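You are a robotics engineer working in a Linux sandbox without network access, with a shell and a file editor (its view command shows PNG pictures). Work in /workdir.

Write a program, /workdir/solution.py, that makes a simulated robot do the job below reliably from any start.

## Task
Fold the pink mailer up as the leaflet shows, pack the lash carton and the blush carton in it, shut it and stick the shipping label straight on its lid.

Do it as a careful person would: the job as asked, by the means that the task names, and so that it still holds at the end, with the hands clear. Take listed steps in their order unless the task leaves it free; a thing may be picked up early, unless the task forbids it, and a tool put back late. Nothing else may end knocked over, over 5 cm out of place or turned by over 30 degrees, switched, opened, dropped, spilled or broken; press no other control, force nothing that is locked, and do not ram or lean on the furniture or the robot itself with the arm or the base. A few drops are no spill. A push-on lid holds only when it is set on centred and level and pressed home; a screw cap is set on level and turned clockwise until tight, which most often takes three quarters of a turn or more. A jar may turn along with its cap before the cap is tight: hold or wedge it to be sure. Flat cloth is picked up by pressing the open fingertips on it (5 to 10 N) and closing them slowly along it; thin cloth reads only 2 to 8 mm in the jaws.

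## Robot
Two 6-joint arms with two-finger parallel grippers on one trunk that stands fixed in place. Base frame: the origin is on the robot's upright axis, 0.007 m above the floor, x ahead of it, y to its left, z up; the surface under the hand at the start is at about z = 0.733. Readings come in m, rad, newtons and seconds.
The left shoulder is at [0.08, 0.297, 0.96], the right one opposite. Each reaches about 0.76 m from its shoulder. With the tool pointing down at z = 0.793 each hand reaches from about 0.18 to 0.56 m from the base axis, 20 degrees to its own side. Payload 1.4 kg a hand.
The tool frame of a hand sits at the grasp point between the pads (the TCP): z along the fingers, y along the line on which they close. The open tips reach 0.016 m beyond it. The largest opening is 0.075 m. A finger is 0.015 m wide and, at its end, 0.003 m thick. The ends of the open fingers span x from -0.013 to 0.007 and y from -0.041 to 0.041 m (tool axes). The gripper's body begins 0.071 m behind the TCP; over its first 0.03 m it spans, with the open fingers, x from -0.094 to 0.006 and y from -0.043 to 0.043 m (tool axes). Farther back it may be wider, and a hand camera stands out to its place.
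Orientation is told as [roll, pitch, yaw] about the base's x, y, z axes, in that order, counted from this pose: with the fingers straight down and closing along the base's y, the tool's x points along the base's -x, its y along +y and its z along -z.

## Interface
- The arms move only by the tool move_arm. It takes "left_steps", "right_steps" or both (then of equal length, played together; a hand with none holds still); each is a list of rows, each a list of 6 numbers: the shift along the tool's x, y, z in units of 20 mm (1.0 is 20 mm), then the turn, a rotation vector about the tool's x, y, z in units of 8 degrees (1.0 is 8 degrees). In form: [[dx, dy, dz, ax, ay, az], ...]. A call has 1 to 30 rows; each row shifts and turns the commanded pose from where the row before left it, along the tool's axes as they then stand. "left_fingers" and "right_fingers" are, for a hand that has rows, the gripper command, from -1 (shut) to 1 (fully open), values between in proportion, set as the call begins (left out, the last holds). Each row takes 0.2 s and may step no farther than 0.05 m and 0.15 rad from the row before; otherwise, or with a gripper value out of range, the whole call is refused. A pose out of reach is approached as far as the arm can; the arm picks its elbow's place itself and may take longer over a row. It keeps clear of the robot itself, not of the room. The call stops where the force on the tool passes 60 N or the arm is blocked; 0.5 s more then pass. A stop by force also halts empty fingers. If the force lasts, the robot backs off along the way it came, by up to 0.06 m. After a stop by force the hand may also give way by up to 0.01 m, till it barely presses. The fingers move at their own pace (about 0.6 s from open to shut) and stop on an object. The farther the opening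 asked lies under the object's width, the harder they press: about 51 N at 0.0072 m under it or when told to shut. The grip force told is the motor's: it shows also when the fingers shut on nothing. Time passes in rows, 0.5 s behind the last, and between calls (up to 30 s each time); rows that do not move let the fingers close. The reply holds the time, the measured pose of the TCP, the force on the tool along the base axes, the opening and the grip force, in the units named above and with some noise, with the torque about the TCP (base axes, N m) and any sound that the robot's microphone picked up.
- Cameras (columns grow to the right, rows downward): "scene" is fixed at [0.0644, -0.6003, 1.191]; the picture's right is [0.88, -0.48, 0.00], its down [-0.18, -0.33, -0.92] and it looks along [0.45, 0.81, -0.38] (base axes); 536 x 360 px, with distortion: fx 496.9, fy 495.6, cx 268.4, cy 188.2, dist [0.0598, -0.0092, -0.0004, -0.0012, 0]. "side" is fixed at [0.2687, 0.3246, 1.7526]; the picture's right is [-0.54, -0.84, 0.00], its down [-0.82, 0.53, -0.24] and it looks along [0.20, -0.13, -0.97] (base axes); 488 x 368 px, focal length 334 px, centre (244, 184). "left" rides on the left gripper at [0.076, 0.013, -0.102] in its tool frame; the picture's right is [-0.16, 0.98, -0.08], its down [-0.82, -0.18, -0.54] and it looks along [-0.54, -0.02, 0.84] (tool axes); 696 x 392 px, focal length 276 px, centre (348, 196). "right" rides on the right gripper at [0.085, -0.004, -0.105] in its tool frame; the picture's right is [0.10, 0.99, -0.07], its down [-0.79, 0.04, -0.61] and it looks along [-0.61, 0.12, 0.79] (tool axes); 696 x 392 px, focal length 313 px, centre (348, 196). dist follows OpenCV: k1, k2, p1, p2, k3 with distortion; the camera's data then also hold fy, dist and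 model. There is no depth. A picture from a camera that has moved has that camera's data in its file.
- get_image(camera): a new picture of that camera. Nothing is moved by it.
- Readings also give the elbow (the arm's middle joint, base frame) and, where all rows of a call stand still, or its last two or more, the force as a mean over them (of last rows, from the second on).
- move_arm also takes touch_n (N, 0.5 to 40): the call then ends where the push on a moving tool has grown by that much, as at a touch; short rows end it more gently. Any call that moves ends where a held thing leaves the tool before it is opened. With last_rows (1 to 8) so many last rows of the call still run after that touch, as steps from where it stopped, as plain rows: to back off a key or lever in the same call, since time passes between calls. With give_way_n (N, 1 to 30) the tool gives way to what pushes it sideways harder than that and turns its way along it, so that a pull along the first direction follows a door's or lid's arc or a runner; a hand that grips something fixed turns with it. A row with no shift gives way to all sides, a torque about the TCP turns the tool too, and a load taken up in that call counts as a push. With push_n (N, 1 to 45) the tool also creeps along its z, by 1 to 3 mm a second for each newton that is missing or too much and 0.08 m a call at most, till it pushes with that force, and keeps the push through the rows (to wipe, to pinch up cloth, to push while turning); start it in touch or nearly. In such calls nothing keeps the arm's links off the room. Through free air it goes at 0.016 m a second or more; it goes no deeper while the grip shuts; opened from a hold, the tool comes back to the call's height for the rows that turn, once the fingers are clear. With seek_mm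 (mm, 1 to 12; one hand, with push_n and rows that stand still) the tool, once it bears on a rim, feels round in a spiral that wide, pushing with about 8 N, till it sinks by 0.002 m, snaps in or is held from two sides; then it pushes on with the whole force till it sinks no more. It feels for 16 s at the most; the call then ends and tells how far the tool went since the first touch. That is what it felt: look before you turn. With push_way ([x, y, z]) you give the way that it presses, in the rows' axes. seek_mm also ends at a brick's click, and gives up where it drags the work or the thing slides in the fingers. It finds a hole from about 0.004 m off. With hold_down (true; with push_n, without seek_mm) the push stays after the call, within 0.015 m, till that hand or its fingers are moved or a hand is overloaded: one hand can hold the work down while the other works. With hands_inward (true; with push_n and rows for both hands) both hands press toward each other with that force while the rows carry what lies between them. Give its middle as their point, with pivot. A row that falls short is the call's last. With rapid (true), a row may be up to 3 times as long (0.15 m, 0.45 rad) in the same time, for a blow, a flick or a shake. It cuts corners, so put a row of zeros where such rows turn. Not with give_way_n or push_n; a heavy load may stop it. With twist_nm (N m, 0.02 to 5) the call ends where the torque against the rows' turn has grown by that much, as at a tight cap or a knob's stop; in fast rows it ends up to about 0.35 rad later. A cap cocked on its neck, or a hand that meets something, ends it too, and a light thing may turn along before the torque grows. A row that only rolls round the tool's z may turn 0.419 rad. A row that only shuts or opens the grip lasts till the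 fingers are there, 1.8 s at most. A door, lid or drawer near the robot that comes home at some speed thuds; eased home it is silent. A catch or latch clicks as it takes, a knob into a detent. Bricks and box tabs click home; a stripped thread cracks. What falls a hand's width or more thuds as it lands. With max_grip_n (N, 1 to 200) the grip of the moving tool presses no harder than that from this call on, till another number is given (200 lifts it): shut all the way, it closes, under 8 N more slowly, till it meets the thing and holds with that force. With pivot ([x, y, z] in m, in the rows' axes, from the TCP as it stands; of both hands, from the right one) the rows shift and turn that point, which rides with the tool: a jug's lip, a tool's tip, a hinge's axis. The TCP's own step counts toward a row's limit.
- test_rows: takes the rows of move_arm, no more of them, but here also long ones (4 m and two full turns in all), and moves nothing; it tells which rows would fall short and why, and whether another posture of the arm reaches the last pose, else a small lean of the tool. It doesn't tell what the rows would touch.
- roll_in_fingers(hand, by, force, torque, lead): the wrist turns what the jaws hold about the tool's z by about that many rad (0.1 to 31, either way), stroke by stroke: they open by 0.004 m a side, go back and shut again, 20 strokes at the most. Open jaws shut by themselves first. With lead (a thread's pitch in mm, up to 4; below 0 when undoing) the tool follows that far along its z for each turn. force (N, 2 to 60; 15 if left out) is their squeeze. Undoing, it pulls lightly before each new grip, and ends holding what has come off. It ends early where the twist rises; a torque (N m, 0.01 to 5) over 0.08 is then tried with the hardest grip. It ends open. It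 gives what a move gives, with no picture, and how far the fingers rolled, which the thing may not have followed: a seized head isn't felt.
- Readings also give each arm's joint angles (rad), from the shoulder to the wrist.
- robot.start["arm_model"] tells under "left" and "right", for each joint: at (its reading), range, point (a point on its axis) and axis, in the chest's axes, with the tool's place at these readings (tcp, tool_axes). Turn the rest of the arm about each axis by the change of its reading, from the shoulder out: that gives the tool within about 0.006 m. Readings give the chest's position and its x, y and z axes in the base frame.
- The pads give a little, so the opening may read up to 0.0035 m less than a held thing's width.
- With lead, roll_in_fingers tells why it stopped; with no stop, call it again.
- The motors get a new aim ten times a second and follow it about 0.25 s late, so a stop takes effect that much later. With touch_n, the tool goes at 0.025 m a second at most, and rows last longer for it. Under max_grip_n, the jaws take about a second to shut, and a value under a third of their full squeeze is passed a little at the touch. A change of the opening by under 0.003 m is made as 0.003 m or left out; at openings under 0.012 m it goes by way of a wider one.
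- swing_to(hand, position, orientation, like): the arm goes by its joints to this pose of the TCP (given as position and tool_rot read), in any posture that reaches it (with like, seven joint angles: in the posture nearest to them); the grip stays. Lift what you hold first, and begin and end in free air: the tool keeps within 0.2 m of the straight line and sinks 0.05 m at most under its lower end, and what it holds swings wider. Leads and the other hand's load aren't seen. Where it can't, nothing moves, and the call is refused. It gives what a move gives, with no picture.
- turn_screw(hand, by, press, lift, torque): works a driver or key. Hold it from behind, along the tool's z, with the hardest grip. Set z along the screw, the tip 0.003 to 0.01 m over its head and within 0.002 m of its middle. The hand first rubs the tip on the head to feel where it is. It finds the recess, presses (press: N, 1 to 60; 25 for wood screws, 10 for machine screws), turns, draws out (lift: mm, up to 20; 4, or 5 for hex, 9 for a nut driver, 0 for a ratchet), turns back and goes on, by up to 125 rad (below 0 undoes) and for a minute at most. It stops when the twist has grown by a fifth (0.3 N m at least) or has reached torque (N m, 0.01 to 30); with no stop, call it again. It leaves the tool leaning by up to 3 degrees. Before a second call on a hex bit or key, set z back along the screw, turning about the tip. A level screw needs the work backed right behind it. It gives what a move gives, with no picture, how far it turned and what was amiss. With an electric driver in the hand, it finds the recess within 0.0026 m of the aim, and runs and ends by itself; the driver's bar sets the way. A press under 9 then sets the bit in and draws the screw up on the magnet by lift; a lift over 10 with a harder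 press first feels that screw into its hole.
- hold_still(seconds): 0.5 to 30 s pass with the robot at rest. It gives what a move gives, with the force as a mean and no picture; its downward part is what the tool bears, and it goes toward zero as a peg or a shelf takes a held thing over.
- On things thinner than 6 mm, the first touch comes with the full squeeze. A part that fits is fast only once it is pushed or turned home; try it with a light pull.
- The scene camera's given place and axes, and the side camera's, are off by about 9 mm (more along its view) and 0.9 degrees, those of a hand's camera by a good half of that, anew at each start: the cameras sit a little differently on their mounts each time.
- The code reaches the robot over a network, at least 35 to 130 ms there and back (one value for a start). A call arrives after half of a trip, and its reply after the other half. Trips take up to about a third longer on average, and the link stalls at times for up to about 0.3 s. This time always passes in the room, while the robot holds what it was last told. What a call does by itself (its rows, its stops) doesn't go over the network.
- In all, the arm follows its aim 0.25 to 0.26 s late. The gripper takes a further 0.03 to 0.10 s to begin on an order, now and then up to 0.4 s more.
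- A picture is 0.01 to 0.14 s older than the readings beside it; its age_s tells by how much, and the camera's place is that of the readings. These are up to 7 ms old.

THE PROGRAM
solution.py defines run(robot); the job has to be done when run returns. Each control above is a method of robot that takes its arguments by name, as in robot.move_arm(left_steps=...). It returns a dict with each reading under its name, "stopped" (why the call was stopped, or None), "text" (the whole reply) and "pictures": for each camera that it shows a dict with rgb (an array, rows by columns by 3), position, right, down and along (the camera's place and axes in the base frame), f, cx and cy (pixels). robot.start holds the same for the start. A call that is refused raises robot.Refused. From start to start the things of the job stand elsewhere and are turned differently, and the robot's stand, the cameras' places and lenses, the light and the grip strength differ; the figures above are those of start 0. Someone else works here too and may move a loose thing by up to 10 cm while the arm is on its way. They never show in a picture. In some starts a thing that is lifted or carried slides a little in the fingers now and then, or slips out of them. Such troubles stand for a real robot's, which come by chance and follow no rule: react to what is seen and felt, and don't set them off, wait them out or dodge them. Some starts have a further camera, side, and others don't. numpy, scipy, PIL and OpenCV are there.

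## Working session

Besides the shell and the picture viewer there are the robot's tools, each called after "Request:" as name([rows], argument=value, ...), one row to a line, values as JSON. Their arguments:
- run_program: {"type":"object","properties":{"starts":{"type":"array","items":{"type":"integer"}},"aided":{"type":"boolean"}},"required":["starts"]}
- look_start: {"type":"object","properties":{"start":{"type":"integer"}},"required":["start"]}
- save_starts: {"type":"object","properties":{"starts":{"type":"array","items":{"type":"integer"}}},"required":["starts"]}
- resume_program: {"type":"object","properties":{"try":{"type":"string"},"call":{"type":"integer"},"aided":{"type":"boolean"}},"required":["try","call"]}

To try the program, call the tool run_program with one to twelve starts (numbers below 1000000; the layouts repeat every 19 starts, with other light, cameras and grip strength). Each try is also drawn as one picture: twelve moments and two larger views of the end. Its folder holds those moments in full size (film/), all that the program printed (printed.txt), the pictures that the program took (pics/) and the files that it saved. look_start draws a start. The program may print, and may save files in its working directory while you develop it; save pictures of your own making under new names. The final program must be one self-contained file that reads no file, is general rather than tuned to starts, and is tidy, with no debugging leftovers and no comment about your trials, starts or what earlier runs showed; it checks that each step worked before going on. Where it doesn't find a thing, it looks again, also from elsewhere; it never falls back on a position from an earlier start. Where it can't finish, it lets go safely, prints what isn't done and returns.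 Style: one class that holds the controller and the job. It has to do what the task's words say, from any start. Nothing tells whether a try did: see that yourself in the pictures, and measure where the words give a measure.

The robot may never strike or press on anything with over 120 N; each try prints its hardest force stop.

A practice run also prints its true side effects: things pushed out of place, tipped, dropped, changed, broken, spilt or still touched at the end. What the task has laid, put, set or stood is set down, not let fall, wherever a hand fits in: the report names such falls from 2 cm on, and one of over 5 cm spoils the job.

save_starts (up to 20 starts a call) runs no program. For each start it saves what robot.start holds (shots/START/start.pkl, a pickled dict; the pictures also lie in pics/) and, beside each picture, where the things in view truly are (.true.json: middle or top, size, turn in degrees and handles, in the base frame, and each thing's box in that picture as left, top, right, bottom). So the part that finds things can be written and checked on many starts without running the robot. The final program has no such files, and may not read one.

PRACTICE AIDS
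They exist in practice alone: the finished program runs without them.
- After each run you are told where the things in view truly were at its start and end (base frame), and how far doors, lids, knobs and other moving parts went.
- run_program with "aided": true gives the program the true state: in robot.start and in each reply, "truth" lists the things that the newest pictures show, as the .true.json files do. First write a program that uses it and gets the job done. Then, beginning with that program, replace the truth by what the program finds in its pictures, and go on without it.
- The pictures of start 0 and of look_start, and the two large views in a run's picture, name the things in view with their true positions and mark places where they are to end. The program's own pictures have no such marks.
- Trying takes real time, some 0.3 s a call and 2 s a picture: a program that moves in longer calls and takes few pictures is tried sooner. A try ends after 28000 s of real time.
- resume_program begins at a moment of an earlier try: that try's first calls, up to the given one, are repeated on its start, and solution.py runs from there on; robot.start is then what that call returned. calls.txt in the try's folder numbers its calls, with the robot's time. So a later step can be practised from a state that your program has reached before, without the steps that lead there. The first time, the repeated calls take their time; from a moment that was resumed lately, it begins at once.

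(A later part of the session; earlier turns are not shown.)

Request:
run_program(starts=[313,314,107,319], aided=true)

```text
start 313: the program ran to its end; ended at 250 s after 228 calls; force stops 0; side effects: order lashes broken; order blush broken; picture: runs/105_start313/film.png
truly, at the start (base frame, m): pink mailer middle [0.439, 0.037, 0.74], turned -90.0 degrees; lash carton middle [0.579, 0.375, 0.748], turned 176.0 degrees; pink mailer inside top [0.443, 0.037, 0.742], turned -90.0 degrees; blush carton middle [0.628, 0.262, 0.748], turned -131.0 degrees; shipping label middle [0.562, -0.211, 0.814], turned -124.0 degrees; pink mailer left front ear middle [0.353, 0.157, 0.74], turned to -0.0 degrees (shut 90.0, open 0.0); pink mailer right front ear middle [0.353, -0.083, 0.74], turned to -0.0 degrees (shut 90.0, open 0.0); pink mailer front wall middle [0.352, 0.037, 0.74], turned to 0.0 degrees (shut 90.0, open 0.0); pink mailer left outer wall middle [0.439, 0.167, 0.74], turned to -0.0 degrees (shut 90.0, open 0.0); pink mailer left wall top middle [0.439, 0.202, 0.74], turned to 0.0 degrees (shut 90.0, open 0.0); pink mailer left inner wall middle [0.439, 0.236, 0.74], turned to 0.0 degrees (shut 90.0, open 0.0); pink mailer right outer wall middle [0.44, -0.093, 0.74], turned to -0.0 degrees (shut 90.0, open 0.0); pink mailer right wall top middle [0.44, -0.128, 0.74], turned to 0.0 degrees (shut 90.0, open 0.0); pink mailer right inner wall middle [0.44, -0.162, 0.74], turned to 0.0 degrees (shut 90.0, open 0.0); pink mailer left back ear middle [0.526, 0.157, 0.74], turned to 0.0 degrees (shut 90.0, open 0.0); pink mailer back wall middle [0.528, 0.037, 0.74], turned to -0.0 degrees (shut 90.0, open 0.0)
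truly, at the end (base frame, m): pink mailer middle [0.439, 0.037, 0.74], turned -90.0 degrees; lash carton middle [0.576, 0.374, 0.748], turned 175.0 degrees; pink mailer inside top [0.443, 0.037, 0.742], turned -90.0 degrees; blush carton middle [0.622, 0.269, 0.748], turned -131.0 degrees; shipping label middle [0.562, -0.211, 0.814], turned -124.0 degrees; pink mailer left lid wing middle [0.614, 0.147, 0.74], turned to 0.0 degrees (shut 90.0, open 0.0); label feeder middle [0.596, -0.234, 0.776], turned -124.0 degrees; pink mailer left back ear middle [0.526, 0.157, 0.74], turned to 0.0 degrees (shut 90.0, open 0.0); pink mailer right inner wall middle [0.44, -0.162, 0.74], turned to 0.0 degrees (shut 90.0, open 0.0); pink mailer right wall top middle [0.44, -0.128, 0.74], turned to 0.0 degrees (shut 90.0, open 0.0); pink mailer left inner wall middle [0.439, 0.236, 0.74], turned to 0.0 degrees (shut 90.0, open 0.0); pink mailer left wall top middle [0.439, 0.202, 0.74], turned to 0.0 degrees (shut 90.0, open 0.0); pink mailer right back ear middle [0.526, -0.083, 0.74], turned to 0.0 degrees (shut 90.0, open 0.0); pink mailer right outer wall middle [0.44, -0.093, 0.74], turned to -0.0 degrees (shut 90.0, open 0.0); pink mailer left outer wall middle [0.439, 0.167, 0.74], turned to -0.0 degrees (shut 90.0, open 0.0); pink mailer right lid wing middle [0.614, -0.073, 0.74], turned to 0.0 degrees (shut 90.0, open 0.0)
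truly, parts that move: pink mailer left front ear turns from 90 (shut) to 0 (open) degrees: -0 at the start, -0 to -0 on the way, -0 at the end; pink mailer right front ear turns from 90 (shut) to 0 (open) degrees: -0 at the start, -0 to -0 on the way, -0 at the end; pink mailer front wall turns from 90 (shut) to 0 (open) degrees: 0 at the start, 0 to 0 on the way, 0 at the end; pink mailer left outer wall turns from 90 (shut) to 0 (open) degrees: -0 at the start, -0 to -0 on the way, -0 at the end; pink mailer left wall top turns from 90 (shut) to 0 (open) degrees: 0 at the start, 0 to 0 on the way, 0 at the end; pink mailer left inner wall turns from 90 (shut) to 0 (open) degrees: 0 at the start, 0 to 0 on the way, 0 at the end; pink mailer right outer wall turns from 90 (shut) to 0 (open) degrees: -0 at the start, -0 to -0 on the way, -0 at the end; pink mailer right wall top turns from 90 (shut) to 0 (open) degrees: 0 at the start, 0 to 0 on the way, 0 at the end

start 314: the program ran to its end; ended at 275 s after 236 calls; force stops 0; side effects: order blush broken; picture: runs/105_start314/film.png
truly, at the start (base frame, m): pink mailer middle [0.301, 0.164, 0.749], turned -108.0 degrees; lash carton middle [0.575, 0.371, 0.756], turned 18.0 degrees; pink mailer inside top [0.305, 0.163, 0.751], turned -108.0 degrees; blush carton middle [0.356, 0.461, 0.757], turned -146.0 degrees; shipping label middle [0.512, -0.244, 0.823], turned -78.0 degrees; pink mailer right wall top middle [0.25, 0.007, 0.749], turned to 0.0 degrees (shut 90.0, open 0.0); pink mailer right inner wall middle [0.239, -0.025, 0.749], turned to 0.0 degrees (shut 90.0, open 0.0); pink mailer right outer wall middle [0.26, 0.04, 0.749], turned to -0.0 degrees (shut 90.0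, open 0.0); pink mailer right back ear middle [0.346, 0.023, 0.749], turned to 0.0 degrees (shut 90.0, open 0.0); pink mailer right front ear middle [0.181, 0.077, 0.749], turned to -0.0 degrees (shut 90.0, open 0.0); pink mailer right lid wing middle [0.433, 0.005, 0.749], turned to 0.0 degrees (shut 90.0, open 0.0); pink mailer back wall middle [0.385, 0.137, 0.749], turned to -0.0 degrees (shut 90.0, open 0.0); pink mailer left front ear middle [0.256, 0.305, 0.749], turned to -0.0 degrees (shut 90.0, open 0.0); pink mailer left outer wall middle [0.341, 0.288, 0.749], turned to -0.0 degrees (shut 90.0, open 0.0); pink mailer left wall top middle [0.352, 0.321, 0.749], turned to 0.0 degrees (shut 90.0, open 0.0); pink mailer front wall middle [0.217, 0.191, 0.749], turned to 0.0 degrees (shut 90.0, open 0.0)
truly, at the end (base frame, m): pink mailer middle [0.301, 0.164, 0.749], turned -108.0 degrees; lash carton middle [0.575, 0.372, 0.756], turned 18.0 degrees; pink mailer inside top [0.305, 0.163, 0.751], turned -108.0 degrees; blush carton middle [0.355, 0.46, 0.757], turned -146.0 degrees; shipping label middle [0.512, -0.244, 0.823], turned -78.0 degrees; pink mailer left inner wall middle [0.363, 0.353, 0.749], turned to 0.0 degrees (shut 90.0, open 0.0); label feeder middle [0.552, -0.235, 0.785], turned -78.0 degrees; pink mailer left wall top middle [0.352, 0.321, 0.749], turned to 0.0 degrees (shut 90.0, open 0.0); pink mailer left outer wall middle [0.341, 0.288, 0.749], turned to -0.0 degrees (shut 90.0, open 0.0); pink mailer left front ear middle [0.256, 0.305, 0.749], turned to -0.0 degrees (shut 90.0, open 0.0); pink mailer left back ear middle [0.42, 0.251, 0.749], turned to 0.0 degrees (shut 90.0, open 0.0); pink mailer left lid wing middle [0.501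, 0.215, 0.749], turned to 0.0 degrees (shut 90.0, open 0.0); pink mailer right lid wing middle [0.433, 0.005, 0.749], turned to 0.0 degrees (shut 90.0, open 0.0); pink mailer front wall middle [0.217, 0.191, 0.749], turned to 0.0 degrees (shut 90.0, open 0.0); pink mailer back wall middle [0.385, 0.137, 0.749], turned to -0.0 degrees (shut 90.0, open 0.0); pink mailer right back ear middle [0.346, 0.023, 0.749], turned to 0.0 degrees (shut 90.0, open 0.0)
truly, parts that move: pink mailer right wall top turns from 90 (shut) to 0 (open) degrees: 0 at the start, 0 to 0 on the way, 0 at the end; pink mailer right inner wall turns from 90 (shut) to 0 (open) degrees: 0 at the start, 0 to 0 on the way, 0 at the end; pink mailer right outer wall turns from 90 (shut) to 0 (open) degrees: -0 at the start, -0 to -0 on the way, -0 at the end; pink mailer right back ear turns from 90 (shut) to 0 (open) degrees: 0 at the start, 0 to 0 on the way, 0 at the end; pink mailer right front ear turns from 90 (shut) to 0 (open) degrees: -0 at the start, -0 to -0 on the way, -0 at the end; pink mailer right lid wing turns from 90 (shut) to 0 (open) degrees: 0 at the start, 0 to 0 on the way, 0 at the end; pink mailer back wall turns from 90 (shut) to 0 (open) degrees: -0 at the start, -0 to -0 on the way, -0 at the end; pink mailer left front ear turns from 90 (shut) to 0 (open) degrees: -0 at the start, -0 to -0 on the way, -0 at the end

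start 107: the program ran to its end; ended at 345 s after 303 calls; force stops 0; side effects: order blush broken; picture: runs/105_start107/film.png
truly, at the start (base frame, m): pink mailer middle [0.431, -0.052, 0.739], turned -104.0 degrees; lash carton middle [0.59, 0.329, 0.746], turned -130.0 degrees; pink mailer inside top [0.435, -0.053, 0.741], turned -104.0 degrees; blush carton middle [0.572, 0.235, 0.747], turned -6.0 degrees; shipping label middle [0.515, -0.459, 0.813], turned -136.0 degrees; pink mailer right outer wall middle [0.4, -0.178, 0.739], turned to -0.0 degrees (shut 90.0, open 0.0); pink mailer right front ear middle [0.318, -0.147, 0.739], turned to -0.0 degrees (shut 90.0, open 0.0); pink mailer right wall top middle [0.391, -0.212, 0.739], turned to 0.0 degrees (shut 90.0, open 0.0); pink mailer right inner wall middle [0.383, -0.245, 0.739], turned to 0.0 degrees (shut 90.0, open 0.0); pink mailer right back ear middle [0.486, -0.19, 0.739], turned to 0.0 degrees (shut 90.0, open 0.0); pink mailer front wall middle [0.346, -0.031, 0.739], turned to 0.0 degrees (shut 90.0, open 0.0); pink mailer back wall middle [0.517, -0.074, 0.739], turned to -0.0 degrees (shut 90.0, open 0.0); pink mailer right lid wing middle [0.574, -0.202, 0.739], turned to 0.0 degrees (shut 90.0, open 0.0); pink mailer left front ear middle [0.377, 0.085, 0.739], turned to -0.0 degrees (shut 90.0, open 0.0); pink mailer lid middle [0.601, -0.095, 0.739], turned to -0.0 degrees (shut 90.0, open 0.0); pink mailer left outer wall middle [0.463, 0.074, 0.739], turned to -0.0 degrees (shut 90.0, open 0.0)
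truly, at the end (base frame, m): pink mailer middle [0.431, -0.052, 0.739], turned -104.0 degrees; lash carton middle [0.591, 0.395, 0.746], turned -129.0 degrees; pink mailer inside top [0.435, -0.053, 0.741], turned -104.0 degrees; blush carton middle [0.56, 0.234, 0.747], turned -7.0 degrees; shipping label middle [0.515, -0.459, 0.813], turned -136.0 degrees; label feeder middle [0.544, -0.488, 0.775], turned -136.0 degrees; pink mailer left inner wall middle [0.48, 0.141, 0.739], turned to 0.0 degrees (shut 90.0, open 0.0); pink mailer left wall top middle [0.472, 0.108, 0.739], turned to 0.0 degrees (shut 90.0, open 0.0); pink mailer left back ear middle [0.545, 0.043, 0.739], turned to 0.0 degrees (shut 90.0, open 0.0); pink mailer left outer wall middle [0.463, 0.074, 0.739], turned to -0.0 degrees (shut 90.0, open 0.0); pink mailer left lid wing middle [0.628, 0.012, 0.739], turned to 0.0 degrees (shut 90.0, open 0.0); pink mailer left front ear middle [0.377, 0.085, 0.739], turned to -0.0 degrees (shut 90.0, open 0.0); pink mailer right inner wall middle [0.383, -0.245, 0.739], turned to 0.0 degrees (shut 90.0, open 0.0); pink mailer right wall top middle [0.391, -0.212, 0.739], turned to 0.0 degrees (shut 90.0, open 0.0); pink mailer right back ear middle [0.486, -0.19, 0.739], turned to 0.0 degrees (shut 90.0, open 0.0); pink mailer right lid wing middle [0.574, -0.202, 0.739], turned to 0.0 degrees (shut 90.0, open 0.0)
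truly, parts that move: pink mailer right outer wall turns from 90 (shut) to 0 (open) degrees: -0 at the start, -0 to -0 on the way, -0 at the end; pink mailer right front ear turns from 90 (shut) to 0 (open) degrees: -0 at the start, -0 to -0 on the way, -0 at the end; pink mailer right wall top turns from 90 (shut) to 0 (open) degrees: 0 at the start, 0 to 0 on the way, 0 at the end; pink mailer right inner wall turns from 90 (shut) to 0 (open) degrees: 0 at the start, 0 to 0 on the way, 0 at the end; pink mailer right back ear turns from 90 (shut) to 0 (open) degrees: 0 at the start, 0 to 0 on the way, 0 at the end; pink mailer front wall turns from 90 (shut) to 0 (open) degrees: 0 at the start, 0 to 0 on the way, 0 at the end; pink mailer back wall turns from 90 (shut) to 0 (open) degrees: -0 at the start, -0 to -0 on the way, -0 at the end; pink mailer right lid wing turns from 90 (shut) to 0 (open) degrees: 0 at the start, 0 to 0 on the way, 0 at the end

start 319: the program ran to its end; ended at 214 s after 200 calls; force stops 0; side effects: none; picture: runs/105_start319/film.png
truly, at the start (base frame, m): pink mailer middle [0.354, 0.031, 0.743], turned -89.0 degrees; lash carton middle [0.266, 0.363, 0.75], turned 163.0 degrees; pink mailer inside top [0.358, 0.031, 0.745], turned -89.0 degrees; blush carton middle [0.383, 0.398, 0.751], turned -34.0 degrees; shipping label middle [0.498, -0.21, 0.817], turned -74.0 degrees; pink mailer left inner wall middle [0.35, 0.23, 0.743], turned to 0.0 degrees (shut 90.0, open 0.0); pink mailer left wall top middle [0.35, 0.196, 0.743], turned to 0.0 degrees (shut 90.0, open 0.0); pink mailer left outer wall middle [0.351, 0.161, 0.743], turned to -0.0 degrees (shut 90.0, open 0.0); pink mailer left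 front ear middle [0.265, 0.149, 0.743], turned to -0.0 degrees (shut 90.0, open 0.0); pink mailer right inner wall middle [0.359, -0.168, 0.743], turned to 0.0 degrees (shut 90.0, open 0.0); pink mailer left back ear middle [0.438, 0.153, 0.743], turned to 0.0 degrees (shut 90.0, open 0.0); pink mailer right wall top middle [0.358, -0.134, 0.743], turned to 0.0 degrees (shut 90.0, open 0.0); label feeder middle [0.537, -0.198, 0.779], turned -74.0 degrees; pink mailer front wall middle [0.267, 0.029, 0.743], turned to 0.0 degrees (shut 90.0, open 0.0); pink mailer right outer wall middle [0.357, -0.099, 0.743], turned to -0.0 degrees (shut 90.0, open 0.0); pink mailer right front ear middle [0.27, -0.091, 0.743], turned to -0.0 degrees (shut 90.0, open 0.0)
truly, at the end (base frame, m): pink mailer middle [0.354, 0.031, 0.743], turned -89.0 degrees; lash carton middle [0.272, 0.363, 0.75], turned 163.0 degrees; pink mailer inside top [0.358, 0.031, 0.745], turned -89.0 degrees; blush carton middle [0.383, 0.4, 0.751], turned -34.0 degrees; shipping label middle [0.498, -0.21, 0.817], turned -74.0 degrees; label feeder middle [0.537, -0.198, 0.779], turned -74.0 degrees; pink mailer right inner wall middle [0.359, -0.168, 0.743], turned to 0.0 degrees (shut 90.0, open 0.0); pink mailer left inner wall middle [0.35, 0.23, 0.743], turned to 0.0 degrees (shut 90.0, open 0.0); pink mailer right wall top middle [0.358, -0.134, 0.743], turned to 0.0 degrees (shut 90.0, open 0.0); pink mailer right back ear middle [0.444, -0.087, 0.743], turned to 0.0 degrees (shut 90.0, open 0.0); pink mailer right outer wall middle [0.357, -0.099, 0.743], turned to -0.0 degrees (shut 90.0, open 0.0); pink mailer left wall top middle [0.35, 0.196, 0.743], turned to 0.0 degrees (shut 90.0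, open 0.0); pink mailer right lid wing middle [0.532, -0.075, 0.743], turned to 0.0 degrees (shut 90.0, open 0.0); pink mailer left outer wall middle [0.351, 0.161, 0.743], turned to -0.0 degrees (shut 90.0, open 0.0); pink mailer left back ear middle [0.438, 0.153, 0.743], turned to 0.0 degrees (shut 90.0, open 0.0); pink mailer right front ear middle [0.27, -0.091, 0.743], turned to -0.0 degrees (shut 90.0, open 0.0)
truly, parts that move: pink mailer left inner wall turns from 90 (shut) to 0 (open) degrees: 0 at the start, 0 to 0 on the way, 0 at the end; pink mailer left wall top turns from 90 (shut) to 0 (open) degrees: 0 at the start, 0 to 0 on the way, 0 at the end; pink mailer left outer wall turns from 90 (shut) to 0 (open) degrees: -0 at the start, -0 to -0 on the way, -0 at the end; pink mailer left front ear turns from 90 (shut) to 0 (open) degrees: -0 at the start, -0 to -0 on the way, -0 at the end; pink mailer right inner wall turns from 90 (shut) to 0 (open) degrees: 0 at the start, 0 to 0 on the way, 0 at the end; pink mailer left back ear turns from 90 (shut) to 0 (open) degrees: 0 at the start, 0 to 0 on the way, 0 at the end; pink mailer right wall top turns from 90 (shut) to 0 (open) degrees: 0 at the start, 0 to 0 on the way, 0 at the end; pink mailer front wall turns from 90 (shut) to 0 (open) degrees: 0 at the start, 0 to 0 on the way, 0 at the end
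```

```bash
cd /workdir && ./last.sh | grep -vE "^\[|^\{" | sed -E "s/; the commanded.*//" | cut -c1-170
```

```text
## runs/105_start107
lash true [0.097, 0.046, 0.017] est 42.5 lean 18
  P9 47.6:47.9 46.6:47.9 45.6:44.9 44.6:45.9 43.6:42.9 42.7:43.9 41.7:40.9 40.7:41.9 39.7:39.6 38.7:37.6* 37.7:39.6 36.8:36.6 35.8:37.6 | 37.6/0.1 37.6/0.2
  P9 38.9:39.6 37.9:39.6 36.9:38.6 35.9:35.6 34.9:36.6 33.9:35.6 33.0:32.3 32.0:33.3 31.0:30.4 30.0:31.4 29.0:30.4 28.0:27.7 27.0:27.7 | 27.7/0.0 27.7/0.1
  P9 28.7:29.7 27.7:26.7* 26.7:27.7 25.8:26.7 24.8:23.8* 23.8:22.8* 22.8:23.8 21.8:22.8 20.8:21.8 19.8:20.8 18.9:19.8 17.9:18.8 16.9:17.8 | 17.8/0.0 17.8/0.1
  P9 18.8:19.8 17.8:17.2 16.8:17.2 15.8:16.2 14.9:16.2 13.9:13.2 12.9:13.2 11.9:12.2 10.9:12.2* 9.9:10.9* 8.9:9.6 7.9:8.9 6.9:5.9 | 5.9/0.1 5.9/0.1
  P9 7.7:7.9 6.7:5.6 5.8:5.3/0.6 4.9:4.3* 3.9:3.0 2.9:2.6 1.9:2.0 1.0:0.0/10.0 | 0.0/10.0 0.0/10.7
  P5 1.9:2.0 0.9:0.0/10.1 | 0.0/10.3 0.0/10.2
  P5 1.6:2.0 0.6:0.0/10.5 | 0.0/10.5 0.0/10.5
  P5 1.7:1.7 0.7:0.0/21.6 | 0.0/22.1 0.0/21.8
  P5 1.5:2.0 0.6:0.0/30.1 | 0.0/30.8 0.0/30.6
  P5 1.9:2.0 1.0:0.0/14.0 | 0.0/13.9 0.0/13.7
blush true [0.054, 0.054, 0.019] est 55.3 lean 18
  P5 55.8:54.5 54.8:55.4 53.8:53.1/2.0 53.2:52.5/3.7 | 52.5/3.6 52.5/3.3
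  P5 53.5:54.5 52.5:51.8/6.0 | 51.8/5.3 51.8/6.1
  P5 53.7:54.8 52.7:52.1/3.0 52.3:53.5 51.3:51.5/5.4 | 51.5/6.0 51.5/6.0
  P5 52.5:53.5 51.5:50.8/6.4 | 50.8/6.1 50.8/6.5
  P5 52.5:52.8 51.6:52.8 50.6:51.2/5.4 | 51.2/6.2 51.2/6.3
   ! 248 279.9 ['stopped in row 2 (left hand): the held thing left the tool
  P9 52.4:53.1 51.4:53.1 50.4:49.5/6.4* | 49.5/6.3 49.5/6.1
   ! 259 292.9 ['heard: crack', 'stopped in row 2 (left hand): the held thing left the tool
  P9 51.4:52.5 50.4:50.5/1.8 49.7:51.5 48.7:48.5* 47.7:46.5* 46.8:46.2 45.8:46.2 44.8:46.2 43.8:44.9 42.8:42.6/1.7 42.2:43.6 41.2:41.9/4.8 | 41.9/4.3 41.9/4.4
  P9 43.4:44.9 42.5:42.2/2.3 41.9:43.6 40.9:41.6/7.2 | 41.6/6.6 41.9/7.0
  P9 42.9:42.2/2.6* 42.4:43.2 41.4:41.6/7.1* | 41.6/7.0 41.6/7.4
  P9 43.0:44.6 42.0:42.2/3.3 | 42.2/3.3 42.2/2.7
## runs/105_start313
lash true [0.101, 0.048, 0.018] est 48.1 lean 18
  P9 49.6:50.0 48.7:50.0 47.7:47.6/2.0 47.1:45.6/6.0 | 45.6/5.3 45.6/5.3
   ! 55 54.8 ['heard: crack']
  P9 46.9:48.6 45.9:46.2/2.6 45.4:45.6* 44.4:45.6 43.4:42.5* 42.4:43.5 41.4:40.5* 40.4:41.5 39.4:40.5 38.4:39.4 37.4:37.7/5.9* | 37.7/5.5 37.7/6.1
  P9 38.7:39.8 37.8:37.7/5.3* | 37.7/5.0 37.7/4.9
  P9 38.7:39.8 37.8:37.7/5.2* | 37.7/5.2 37.7/5.4
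   ! 91 97.1 ['stopped in row 2 (left hand): the held thing left the tool
  P9 39.5:40.8 38.5:39.8 37.5:37.7/7.3* | 37.7/7.4 37.7/8.1
  P5 39.6:40.5 38.6:38.1/3.4 | 38.1/2.8 38.1/3.5
  P5 39.7:38.8/1.6 39.0:38.1/3.0 38.6:38.1/3.9 | 38.1/3.9 38.1/3.9
  P5 39.8:38.8/1.5 39.1:38.4/3.2 | 38.4/2.7 38.4/2.7
  P5 39.9:41.1 39.0:38.8/1.4 38.2:39.4 37.2:37.7/8.4 | 37.7/8.0 37.7/8.1
  P5 39.6:40.5 38.6:39.4/0.7 37.8:37.7/5.2 | 37.7/5.3 37.7/5.7
blush true [0.05, 0.05, 0.018] est 47.3 lean 30
  P5 51.8:51.0 50.9:52.0 49.9:49.3/1.6 49.2:50.3 48.2:47.9/7.4 | 47.9/7.4 47.9/7.2
   ! 155 167.3 ['heard: crack', 'stopped in row 2 (left hand): the held thing left the tool
  P5 48.9:50.0 47.9:47.6* 46.9:45.6 45.9:44.5 44.9:43.9 43.9:42.8 43.0:43.9 42.0:41.1/7.8 | 41.1/7.7 41.1/7.4
  P5 43.0:44.2 42.0:41.8/3.1 | 41.8/2.6 41.8/3.1
  P5 42.8:43.9 41.9:41.8/3.3 | 41.8/2.4 41.8/3.1
  P5 43.5:43.9 42.5:43.9 41.5:41.1/7.3 | 41.1/7.5 41.1/8.0
   ! 194 211.4 ['stopped in row 2 (left hand): the held thing left the tool
  P9 42.3:43.2 41.3:41.5/5.8* | 41.5/5.6 41.5/5.8
  P9 43.4:43.5 42.4:42.5 41.4:41.1/8.4 | 41.1/7.5 41.1/7.7
  P9 42.6:43.2 41.7:43.2 40.7:41.1/7.5* | 41.1/7.7 41.1/8.3
  P9 42.4:42.2/1.5 41.7:43.2 40.7:41.5/4.8 | 41.5/4.9 41.5/5.4
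  P9 42.9:43.5 42.0:41.1/7.8 | 41.1/8.1 41.1/8.1
## runs/105_start314
lash true [0.089, 0.042, 0.017] est 41.2 lean 18
   ! 46 46.2 ['stopped in row 2 (left hand): the held thing left the tool
  P9 43.6:44.0 42.6:42.9 41.6:42.9 40.7:40.7/3.6* | 40.7/2.6 40.7/3.6
  P9 42.0:42.5 41.0:42.5 40.0:40.3/4.4 | 40.3/4.1 40.3/4.5
   ! 61 64.0 ['stopped in row 2 (left hand): the held thing left the tool
  P9 41.3:42.5 40.3:40.3/4.2* | 40.3/4.5 40.3/4.4
  P9 41.3:42.2 40.4:40.3/4.5* | 40.3/4.6 40.3/4.2
  P9 42.1:42.2 41.1:42.2 40.1:39.2/4.9* | 39.2/4.7 39.2/5.1
   ! 84 90.5 ['stopped in row 2 (left hand): the held thing left the tool
  P5 41.1:41.4 40.1:41.4 39.2:39.2/4.8* | 39.2/4.2 39.2/4.5
  P5 40.8:42.2 39.8:39.6/2.3 39.3:40.7 38.3:38.9/5.1 | 38.9/4.8 38.9/5.0
  P5 40.6:41.8 39.6:40.7 38.6:38.1/5.0 | 38.1/5.1 38.1/5.2
  P5 39.6:40.0 38.6:38.1/4.7 | 38.1/4.8 38.1/5.1
  P5 40.0:40.0 39.1:40.0 38.1:38.1/5.0 | 38.1/4.7 38.1/5.2
blush true [0.05, 0.05, 0.019] est 50.9 lean 18
  P5 51.8:53.3 50.8:52.2 49.8:49.6/1.6 49.2:50.3 48.2:48.5/5.7 | 48.5/6.0 48.5/5.8
   ! 143 164.2 ['stopped in row 2 (left hand): the held thing left the tool
  P5 49.5:49.6* 48.6:49.6* 47.6:47.0/2.8 47.1:48.1 46.1:46.6/6.9 | 46.6/7.0 46.6/7.0
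  P5 48.5:49.6 47.5:47.0/2.8 47.0:48.1 46.0:46.6/6.5 | 46.6/5.8 46.6/6.3
  P5 47.6:48.5 46.7:46.6/5.4 | 46.6/4.9 46.6/5.7
  P5 48.3:49.6* 47.3:48.8 46.4:46.2/7.0* | 46.2/7.1 46.2/7.3
   ! 180 205.7 ['stopped in row 2 (left hand): the held thing left the tool
  P9 47.4:48.5 46.4:46.2/5.7* | 46.2/6.0 46.2/5.1
   ! 189 221.0 ['heard: crack']
  P9 48.1:49.6 47.1:47.4/1.0* 46.3:46.6* 45.3:46.6 44.3:45.9 43.3:42.9 42.3:43.7 41.3:42.9 40.3:40.3/2.3 39.8:41.1 38.8:39.6/6.7 | 39.6/6.6 39.6/6.1
  P9 41.1:42.5 40.1:40.0/2.7 39.7:41.1 38.7:39.6/6.4 | 39.6/6.3 39.6/6.1
  P9 40.9:42.5 39.9:40.0/2.5 39.4:41.1 38.4:39.2/7.4 | 39.2/6.8 39.2/6.5
  P9 40.6:40.3/1.2 39.9:41.4 38.9:39.2/8.8 | 39.2/8.4 39.2/7.8
## runs/105_start319
lash true [0.089, 0.042, 0.018] est 41.5 lean 0
  P9 43.6:44.0 42.7:44.0 41.7:41.7/5.0 | 41.7/4.8 41.7/4.7
  P9 43.0:42.0/1.8* 42.3:44.2 41.3:41.4/8.6 | 41.4/8.7 41.4/8.1
  P9 42.4:42.6 41.4:42.6 40.4:41.2/10.9* | 41.2/11.8 41.2/11.2
  P9 42.2:43.4 41.2:41.7/7.3 | 41.7/7.5 41.7/7.1
  P9 43.5:44.5 42.5:42.0/1.4 41.8:43.1 40.8:41.7/7.2 | 41.7/7.6 41.7/7.8
  P5 43.6:44.5 42.6:43.7 41.6:41.7/6.7 | 41.7/6.2 41.7/6.4
  P5 43.3:42.0/1.3 42.6:42.0/3.3 | 42.0/4.0 42.0/3.6
  P5 43.7:44.8 42.7:44.0 41.7:41.7/4.4 | 41.7/5.2 41.7/5.3
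  P5 43.2:43.7 42.3:41.7/5.1 | 41.7/5.3 41.7/5.4
  P5 43.6:44.8 42.7:42.3/1.1 41.9:41.4/11.2 | 41.4/10.6 41.4/11.3
blush true [0.053, 0.053, 0.018] est 53.4 lean 18
  P5 54.8:54.3 53.8:54.3 52.9:52.4/6.8 | 52.4/7.0 52.4/6.7
  P5 53.4:53.5 52.4:52.6/2.1 51.8:52.1/8.8 | 52.1/8.8 52.1/8.6
  P5 54.0:54.3 53.0:54.3 52.0:52.4/5.7 | 52.4/6.2 52.4/6.3
  P5 53.4:54.3 52.5:53.5 51.5:52.1/10.1 | 52.1/9.2 52.1/9.7
  P5 53.8:55.2 52.8:52.6/2.5 52.3:53.8 51.4:52.1/8.1 | 52.1/8.5 52.1/8.6
  P9 53.3:54.3 52.3:53.2 51.3:52.1/11.1* | 52.1/11.2 52.1/11.2
  P9 54.0:54.0 53.0:53.2 52.0:53.2 51.0:52.1/11.6 | 52.1/11.0 52.1/11.2
  P9 53.6:54.0 52.7:54.0 51.7:52.4/6.9 | 52.4/6.6 52.4/6.7
  P9 53.7:54.3 52.7:54.3 51.7:52.1/11.2 | 52.1/10.0 52.1/10.2
  P9 53.5:55.2 52.5:52.6/3.2 | 52.6/2.6 52.6/2.9
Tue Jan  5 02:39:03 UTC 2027
```

```bash
cd /workdir && cat > t92.py <<'E'
import pickle,sys,glob,numpy as np
for f in sorted(glob.glob(f'runs/{sys.argv[1]}*/log.pkl')):
    L=pickle.load(open(f,'rb'))
    L=[x for x in L if 'left_gripper_width' in x[2]]; seq=[]; cmd=75; cnt=0
    for i,(name,k,r,st) in enumerate(L[1:],1):
        c0=cmd
        if 'left_fingers' in k: cmd=(k['left_fingers']+1)*37.5
        w=1e3*r['left_gripper_width']; F=r['left_finger_force']
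        if abs(c0-cmd-4.4)<.01: seq.append(f'{round(10*(1e3*L[i-1][2]["left_gripper_width"]-c0))},{round(10*(w-cmd))}'+(f'/{F}' if F>.55 else ''))
        elif k.get('max_grip_n')!=200 and seq:
            cnt+=1
            if cnt<14: print(f[14:17],*seq)
            seq=[]
E
python3 t92.py 103
```

```text
305 -1,2 -1,2 -1,2 -1,2 -2,5/0.8 0,-24/39.0
305 -2,5 2,5 1,-12/47.4
306 -1,4 -3,2 -2,3 -3,2 -1,3/0.7 -1,-6/52.1
306 3,-4 4,-3 3,-2/0.6 2,2/3.9
306 2,6 1,5 2,4 0,-9/50.8
306 3,-4 2,-5 2,-5 1,5 0,4 1,-5/51.3
308 0,3 -1,2 -3,1 -4,3 -1,-9/49.6
308 -3,0 0,-1/1.5 2,1/4.9
310 4,-2 4,-3 4,-3 3,-3 2,3/3.3
310 4,0/1.9 2,3/3.7
310 4,-3 3,-3 2,-4 2,-2/1.9 1,4/4.3
310 0,4 0,4 1,3 -2,2 -1,-23/43.7
313 3,-4 3,-4 3,-4 -1,6 -1,2 -1,2 -3,1 -3,0 -3,0 -3,0 -3,0 -4,0 -4,-1
313 0,3 -2,2 -2,1 -2,-9/8.2
313 3,-4 2,-5 1,-6 1,-6 1,-3/0.6 3,0/2.5 1,1/3.1
313 -4,-1 -4,-1 -5,-1 -5,-2 -5,2 -6,0/1.6 4,1/2.1 3,3/3.3
313 0,3 0,3 0,3 0,3 -1,-8/8.4
315 3,-3 3,-3 3,-3 3,-3 3,4/4.1
315 4,-4 4,-1/1.6 2,3/4.5
315 4,-2 3,-3 3,-3 3,-3 3,4/4.1
316 -5,0 -4,1 -5,0 -3,-1 -4,0 -4,4/2.7 -4,9/5.0
316 0,4 1,-5/11.3
316 -6,-1 4,-2 6,-1 -4,-2 5,4/3.2
316 -5,0 -6,-1 -5,0 -6,-1 -5,0 -6,7/4.5
317 3,-2 4,-1 3,-3 4,-1 5,-3 3,3/3.1
317 5,-3 3,-2 5,-1 3,1/1.1 5,3/3.0 4,7/4.3
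317 1,4 -2,4 -1,3 -2,4 -1,2 0,4 -1,5/0.8 -2,-25/38.0
318 3,-3 3,-3 3,1/1.8 3,4/4.2
319 2,-2 3,-3 2,-4 4,-3 3,-4 4,-2 2,-4 1,-3 2,-4 1,-5 3,-4 2,-5 3,-3
319 -2,3 -3,2 -1,1 -2,2 -1,1 -3,-12/50.4
319 -1,1 -2,3 -3,2 -1,1 -3,-15/46.7
319 0,5 -1,4 0,5 -2,3 0,2 -1,3 0,5 1,-11/50.3
319 5,-1 4,0 5,-1 3,-3 5,-2 4,-3 5,4/3.3
319 8,1 -2,0 -3,2 -4,1 -3,2 -4,1/0.6 -3,7/3.3
319 6,0 -3,-1 -5,0 -3,-1 -5,0 -6,1/1.5 -5,5/4.5
319 10,4 -2,3 -1,4 -2,3 -1,1 -2,-3/12.7
319 3,-3 2,-4 3,-4 1,-5 3,-3 2,1/1.6 3,5/3.8
319 -4,-2 6,-1 3,-3 5,-1/0.8 3,-1 3,5/3.6
319 5,-2 4,-3 2,-4 3,-3 2,-5 0,4 1,-2/11.6
319 -2,2 -1,4 -2,3 0,4 1,-5/12.1
319 -1,4 -2,5 -1,4 1,3 0,4 0,-17/47.2
320 1,-4 2,-4 2,-1/1.4 2,2/3.0
320 3,-3 3,-2 4,-4 2,-3 3,-3 3,2/2.2 3,3/4.0
320 2,-5 1,-5 1,5 2,6 0,4 1,5 -2,2 -1,-24/38.7
320 -1,1 -2,2 -2,2 -2,3 -3,1 -2,2 -3,3/1.5 -4,8/3.4
321 2,-4 2,-4 2,-3 2,1/2.9 1,3/3.3
```

```bash
cd /workdir && cat > dev/e31.py <<'E'
def experiment(j,tag):
    j.survey(); gauge(j); rng=np.random.default_rng(0); weak=os.getcwd()[-3:]!='319'
    for name in CARTONS:
        j.find_carton(name); frame,grasp=j.choose_grasp(name); w=j.cartons[name][1][1]; wide=min(75,w+24)
        j.move(fingers={"left": wide}, speed=200, left=[j.on_carton(frame, grasp, up) for up in (50, 25)])
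        j.settle("left", within=2)
        j.move(speed=80, left=[j.on_carton(frame, grasp)])
        dprint(name,'true',j.robot.T[name+' carton']['size'],'est',round(w,1),'lean',grasp[0]); w=1e3*j.robot.T[name+' carton']['size'][1]
        def to(x): j.move(fingers={"left": x}, squeeze=200, left=[j.goal["left"]] * 2)
        for ch in [4.72]*10 if weak else [4.55,4.72,4.72,4.72,4.9,5.1,5.3]*3:
            s=f'  {ch}'; to(w+7)
            for _ in range(9):
                t=j.reading['time']; o=j.opening("left"); to(o-ch)
                F=j.reading["left_finger_force"]; s+=f' {o:.1f}:{j.opening("left"):.1f}'+(f'/{F}' if F>.5 else '')+('*' if j.reading["time"]-t>1.45 else '')
                if F>2.5: break
                to(j.opening("left")+4)
            if weak:
                j.move(left=[j.on_carton(frame, grasp, 25)]); s+=f' | {j.opening("left"):.1f}/{j.reading["left_finger_force"]}'
                j.move(speed=40,left=[j.on_carton(frame, grasp, 0,1)]); s+=f' {j.opening("left"):.1f}/{j.reading["left_finger_force"]}'
            dprint(s)
        j.move(fingers={"left": wide}, left=[j.goal["left"]] * 3 + [j.on_carton(frame, grasp, 80)])
E
./build.sh dev/e31.py
```

```text
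(no output)
```

Request:
run_program(starts=[313,314,319], aided=true)

```text
start 313: the program ran to its end; ended at 360 s after 333 calls; force stops 0; side effects: none; picture: runs/106_start313/film.png
truly, at the start (base frame, m): pink mailer middle [0.439, 0.037, 0.74], turned -90.0 degrees; lash carton middle [0.579, 0.375, 0.748], turned 176.0 degrees; pink mailer inside top [0.443, 0.037, 0.742], turned -90.0 degrees; blush carton middle [0.628, 0.262, 0.748], turned -131.0 degrees; shipping label middle [0.562, -0.211, 0.814], turned -124.0 degrees; pink mailer left front ear middle [0.353, 0.157, 0.74], turned to -0.0 degrees (shut 90.0, open 0.0); pink mailer right front ear middle [0.353, -0.083, 0.74], turned to -0.0 degrees (shut 90.0, open 0.0); pink mailer front wall middle [0.352, 0.037, 0.74], turned to 0.0 degrees (shut 90.0, open 0.0); pink mailer left outer wall middle [0.439, 0.167, 0.74], turned to -0.0 degrees (shut 90.0, open 0.0); pink mailer left wall top middle [0.439, 0.202, 0.74], turned to 0.0 degrees (shut 90.0, open 0.0); pink mailer left inner wall middle [0.439, 0.236, 0.74], turned to 0.0 degrees (shut 90.0, open 0.0); pink mailer right outer wall middle [0.44, -0.093, 0.74], turned to -0.0 degrees (shut 90.0, open 0.0); pink mailer right wall top middle [0.44, -0.128, 0.74], turned to 0.0 degrees (shut 90.0, open 0.0); pink mailer right inner wall middle [0.44, -0.162, 0.74], turned to 0.0 degrees (shut 90.0, open 0.0); pink mailer left back ear middle [0.526, 0.157, 0.74], turned to 0.0 degrees (shut 90.0, open 0.0); pink mailer back wall middle [0.528, 0.037, 0.74], turned to -0.0 degrees (shut 90.0, open 0.0)
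truly, at the end (base frame, m): pink mailer middle [0.439, 0.037, 0.74], turned -90.0 degrees; lash carton middle [0.575, 0.376, 0.748], turned 177.0 degrees; pink mailer inside top [0.443, 0.037, 0.742], turned -90.0 degrees; blush carton middle [0.616, 0.272, 0.748], turned -130.0 degrees; shipping label middle [0.562, -0.211, 0.814], turned -124.0 degrees; pink mailer left lid wing middle [0.614, 0.147, 0.74], turned to 0.0 degrees (shut 90.0, open 0.0); label feeder middle [0.596, -0.234, 0.776], turned -124.0 degrees; pink mailer left back ear middle [0.526, 0.157, 0.74], turned to 0.0 degrees (shut 90.0, open 0.0); pink mailer right inner wall middle [0.44, -0.162, 0.74], turned to 0.0 degrees (shut 90.0, open 0.0); pink mailer left inner wall middle [0.439, 0.236, 0.74], turned to 0.0 degrees (shut 90.0, open 0.0); pink mailer right wall top middle [0.44, -0.128, 0.74], turned to 0.0 degrees (shut 90.0, open 0.0); pink mailer left wall top middle [0.439, 0.202, 0.74], turned to 0.0 degrees (shut 90.0, open 0.0); pink mailer right back ear middle [0.526, -0.083, 0.74], turned to 0.0 degrees (shut 90.0, open 0.0); pink mailer left outer wall middle [0.439, 0.167, 0.74], turned to -0.0 degrees (shut 90.0, open 0.0); pink mailer right outer wall middle [0.44, -0.093, 0.74], turned to -0.0 degrees (shut 90.0, open 0.0); pink mailer lid middle [0.614, 0.037, 0.74], turned to -0.0 degrees (shut 90.0, open 0.0)
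truly, parts that move: pink mailer left front ear turns from 90 (shut) to 0 (open) degrees: -0 at the start, -0 to -0 on the way, -0 at the end; pink mailer right front ear turns from 90 (shut) to 0 (open) degrees: -0 at the start, -0 to -0 on the way, -0 at the end; pink mailer front wall turns from 90 (shut) to 0 (open) degrees: 0 at the start, 0 to 0 on the way, 0 at the end; pink mailer left outer wall turns from 90 (shut) to 0 (open) degrees: -0 at the start, -0 to -0 on the way, -0 at the end; pink mailer left wall top turns from 90 (shut) to 0 (open) degrees: 0 at the start, 0 to 0 on the way, 0 at the end; pink mailer left inner wall turns from 90 (shut) to 0 (open) degrees: 0 at the start, 0 to 0 on the way, 0 at the end; pink mailer right outer wall turns from 90 (shut) to 0 (open) degrees: -0 at the start, -0 to -0 on the way, -0 at the end; pink mailer right wall top turns from 90 (shut) to 0 (open) degrees: 0 at the start, 0 to 0 on the way, 0 at the end

start 314: the program ran to its end; ended at 451 s after 399 calls; force stops 0; side effects: order blush broken; picture: runs/106_start314/film.png
truly, at the start (base frame, m): pink mailer middle [0.301, 0.164, 0.749], turned -108.0 degrees; lash carton middle [0.575, 0.371, 0.756], turned 18.0 degrees; pink mailer inside top [0.305, 0.163, 0.751], turned -108.0 degrees; blush carton middle [0.356, 0.461, 0.757], turned -146.0 degrees; shipping label middle [0.512, -0.244, 0.823], turned -78.0 degrees; pink mailer right wall top middle [0.25, 0.007, 0.749], turned to 0.0 degrees (shut 90.0, open 0.0); pink mailer right inner wall middle [0.239, -0.025, 0.749], turned to 0.0 degrees (shut 90.0, open 0.0); pink mailer right outer wall middle [0.26, 0.04, 0.749], turned to -0.0 degrees (shut 90.0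, open 0.0); pink mailer right back ear middle [0.346, 0.023, 0.749], turned to 0.0 degrees (shut 90.0, open 0.0); pink mailer right front ear middle [0.181, 0.077, 0.749], turned to -0.0 degrees (shut 90.0, open 0.0); pink mailer right lid wing middle [0.433, 0.005, 0.749], turned to 0.0 degrees (shut 90.0, open 0.0); pink mailer back wall middle [0.385, 0.137, 0.749], turned to -0.0 degrees (shut 90.0, open 0.0); pink mailer left front ear middle [0.256, 0.305, 0.749], turned to -0.0 degrees (shut 90.0, open 0.0); pink mailer left outer wall middle [0.341, 0.288, 0.749], turned to -0.0 degrees (shut 90.0, open 0.0); pink mailer left wall top middle [0.352, 0.321, 0.749], turned to 0.0 degrees (shut 90.0, open 0.0); pink mailer front wall middle [0.217, 0.191, 0.749], turned to 0.0 degrees (shut 90.0, open 0.0)
truly, at the end (base frame, m): pink mailer middle [0.301, 0.164, 0.749], turned -108.0 degrees; lash carton middle [0.572, 0.373, 0.756], turned 18.0 degrees; pink mailer inside top [0.305, 0.163, 0.751], turned -108.0 degrees; blush carton middle [0.36, 0.463, 0.757], turned -146.0 degrees; shipping label middle [0.512, -0.244, 0.823], turned -78.0 degrees; pink mailer left inner wall middle [0.363, 0.353, 0.749], turned to 0.0 degrees (shut 90.0, open 0.0); label feeder middle [0.552, -0.235, 0.785], turned -78.0 degrees; pink mailer left wall top middle [0.352, 0.321, 0.749], turned to 0.0 degrees (shut 90.0, open 0.0); pink mailer left outer wall middle [0.341, 0.288, 0.749], turned to -0.0 degrees (shut 90.0, open 0.0); pink mailer left front ear middle [0.256, 0.305, 0.749], turned to -0.0 degrees (shut 90.0, open 0.0); pink mailer left back ear middle [0.42, 0.251, 0.749], turned to 0.0 degrees (shut 90.0, open 0.0); pink mailer left lid wing middle [0.501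, 0.215, 0.749], turned to 0.0 degrees (shut 90.0, open 0.0); pink mailer right lid wing middle [0.433, 0.005, 0.749], turned to 0.0 degrees (shut 90.0, open 0.0); pink mailer front wall middle [0.217, 0.191, 0.749], turned to 0.0 degrees (shut 90.0, open 0.0); pink mailer back wall middle [0.385, 0.137, 0.749], turned to -0.0 degrees (shut 90.0, open 0.0); pink mailer right back ear middle [0.346, 0.023, 0.749], turned to 0.0 degrees (shut 90.0, open 0.0)
truly, parts that move: pink mailer right wall top turns from 90 (shut) to 0 (open) degrees: 0 at the start, 0 to 0 on the way, 0 at the end; pink mailer right inner wall turns from 90 (shut) to 0 (open) degrees: 0 at the start, 0 to 0 on the way, 0 at the end; pink mailer right outer wall turns from 90 (shut) to 0 (open) degrees: -0 at the start, -0 to -0 on the way, -0 at the end; pink mailer right back ear turns from 90 (shut) to 0 (open) degrees: 0 at the start, 0 to 0 on the way, 0 at the end; pink mailer right front ear turns from 90 (shut) to 0 (open) degrees: -0 at the start, -0 to -0 on the way, -0 at the end; pink mailer right lid wing turns from 90 (shut) to 0 (open) degrees: 0 at the start, 0 to 0 on the way, 0 at the end; pink mailer back wall turns from 90 (shut) to 0 (open) degrees: -0 at the start, -0 to -0 on the way, -0 at the end; pink mailer left front ear turns from 90 (shut) to 0 (open) degrees: -0 at the start, -0 to -0 on the way, -0 at the end

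start 319: the program ran to its end; ended at 549 s after 485 calls; force stops 0; side effects: none; picture: runs/106_start319/film.png
truly, at the start (base frame, m): pink mailer middle [0.354, 0.031, 0.743], turned -89.0 degrees; lash carton middle [0.266, 0.363, 0.75], turned 163.0 degrees; pink mailer inside top [0.358, 0.031, 0.745], turned -89.0 degrees; blush carton middle [0.383, 0.398, 0.751], turned -34.0 degrees; shipping label middle [0.498, -0.21, 0.817], turned -74.0 degrees; pink mailer left inner wall middle [0.35, 0.23, 0.743], turned to 0.0 degrees (shut 90.0, open 0.0); pink mailer left wall top middle [0.35, 0.196, 0.743], turned to 0.0 degrees (shut 90.0, open 0.0); pink mailer left outer wall middle [0.351, 0.161, 0.743], turned to -0.0 degrees (shut 90.0, open 0.0); pink mailer left front ear middle [0.265, 0.149, 0.743], turned to -0.0 degrees (shut 90.0, open 0.0); pink mailer right inner wall middle [0.359, -0.168, 0.743], turned to 0.0 degrees (shut 90.0, open 0.0); pink mailer left back ear middle [0.438, 0.153, 0.743], turned to 0.0 degrees (shut 90.0, open 0.0); pink mailer right wall top middle [0.358, -0.134, 0.743], turned to 0.0 degrees (shut 90.0, open 0.0); label feeder middle [0.537, -0.198, 0.779], turned -74.0 degrees; pink mailer front wall middle [0.267, 0.029, 0.743], turned to 0.0 degrees (shut 90.0, open 0.0); pink mailer right outer wall middle [0.357, -0.099, 0.743], turned to -0.0 degrees (shut 90.0, open 0.0); pink mailer right front ear middle [0.27, -0.091, 0.743], turned to -0.0 degrees (shut 90.0, open 0.0)
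truly, at the end (base frame, m): pink mailer middle [0.354, 0.031, 0.743], turned -89.0 degrees; lash carton middle [0.267, 0.366, 0.75], turned 163.0 degrees; pink mailer inside top [0.358, 0.031, 0.745], turned -89.0 degrees; blush carton middle [0.383, 0.399, 0.751], turned -34.0 degrees; shipping label middle [0.498, -0.21, 0.817], turned -74.0 degrees; label feeder middle [0.537, -0.198, 0.779], turned -74.0 degrees; pink mailer right inner wall middle [0.359, -0.168, 0.743], turned to 0.0 degrees (shut 90.0, open 0.0); pink mailer left inner wall middle [0.35, 0.23, 0.743], turned to 0.0 degrees (shut 90.0, open 0.0); pink mailer right wall top middle [0.358, -0.134, 0.743], turned to 0.0 degrees (shut 90.0, open 0.0); pink mailer right back ear middle [0.444, -0.087, 0.743], turned to 0.0 degrees (shut 90.0, open 0.0); pink mailer right outer wall middle [0.357, -0.099, 0.743], turned to -0.0 degrees (shut 90.0, open 0.0); pink mailer left wall top middle [0.35, 0.196, 0.743], turned to 0.0 degrees (shut 90.0, open 0.0); pink mailer right lid wing middle [0.532, -0.075, 0.743], turned to 0.0 degrees (shut 90.0, open 0.0); pink mailer left outer wall middle [0.351, 0.161, 0.743], turned to -0.0 degrees (shut 90.0, open 0.0); pink mailer left back ear middle [0.438, 0.153, 0.743], turned to 0.0 degrees (shut 90.0, open 0.0); pink mailer right front ear middle [0.27, -0.091, 0.743], turned to -0.0 degrees (shut 90.0, open 0.0)
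truly, parts that move: pink mailer left inner wall turns from 90 (shut) to 0 (open) degrees: 0 at the start, 0 to 0 on the way, 0 at the end; pink mailer left wall top turns from 90 (shut) to 0 (open) degrees: 0 at the start, 0 to 0 on the way, 0 at the end; pink mailer left outer wall turns from 90 (shut) to 0 (open) degrees: -0 at the start, -0 to -0 on the way, -0 at the end; pink mailer left front ear turns from 90 (shut) to 0 (open) degrees: -0 at the start, -0 to -0 on the way, -0 at the end; pink mailer right inner wall turns from 90 (shut) to 0 (open) degrees: 0 at the start, 0 to 0 on the way, 0 at the end; pink mailer left back ear turns from 90 (shut) to 0 (open) degrees: 0 at the start, 0 to 0 on the way, 0 at the end; pink mailer right wall top turns from 90 (shut) to 0 (open) degrees: 0 at the start, 0 to 0 on the way, 0 at the end; pink mailer front wall turns from 90 (shut) to 0 (open) degrees: 0 at the start, 0 to 0 on the way, 0 at the end
```

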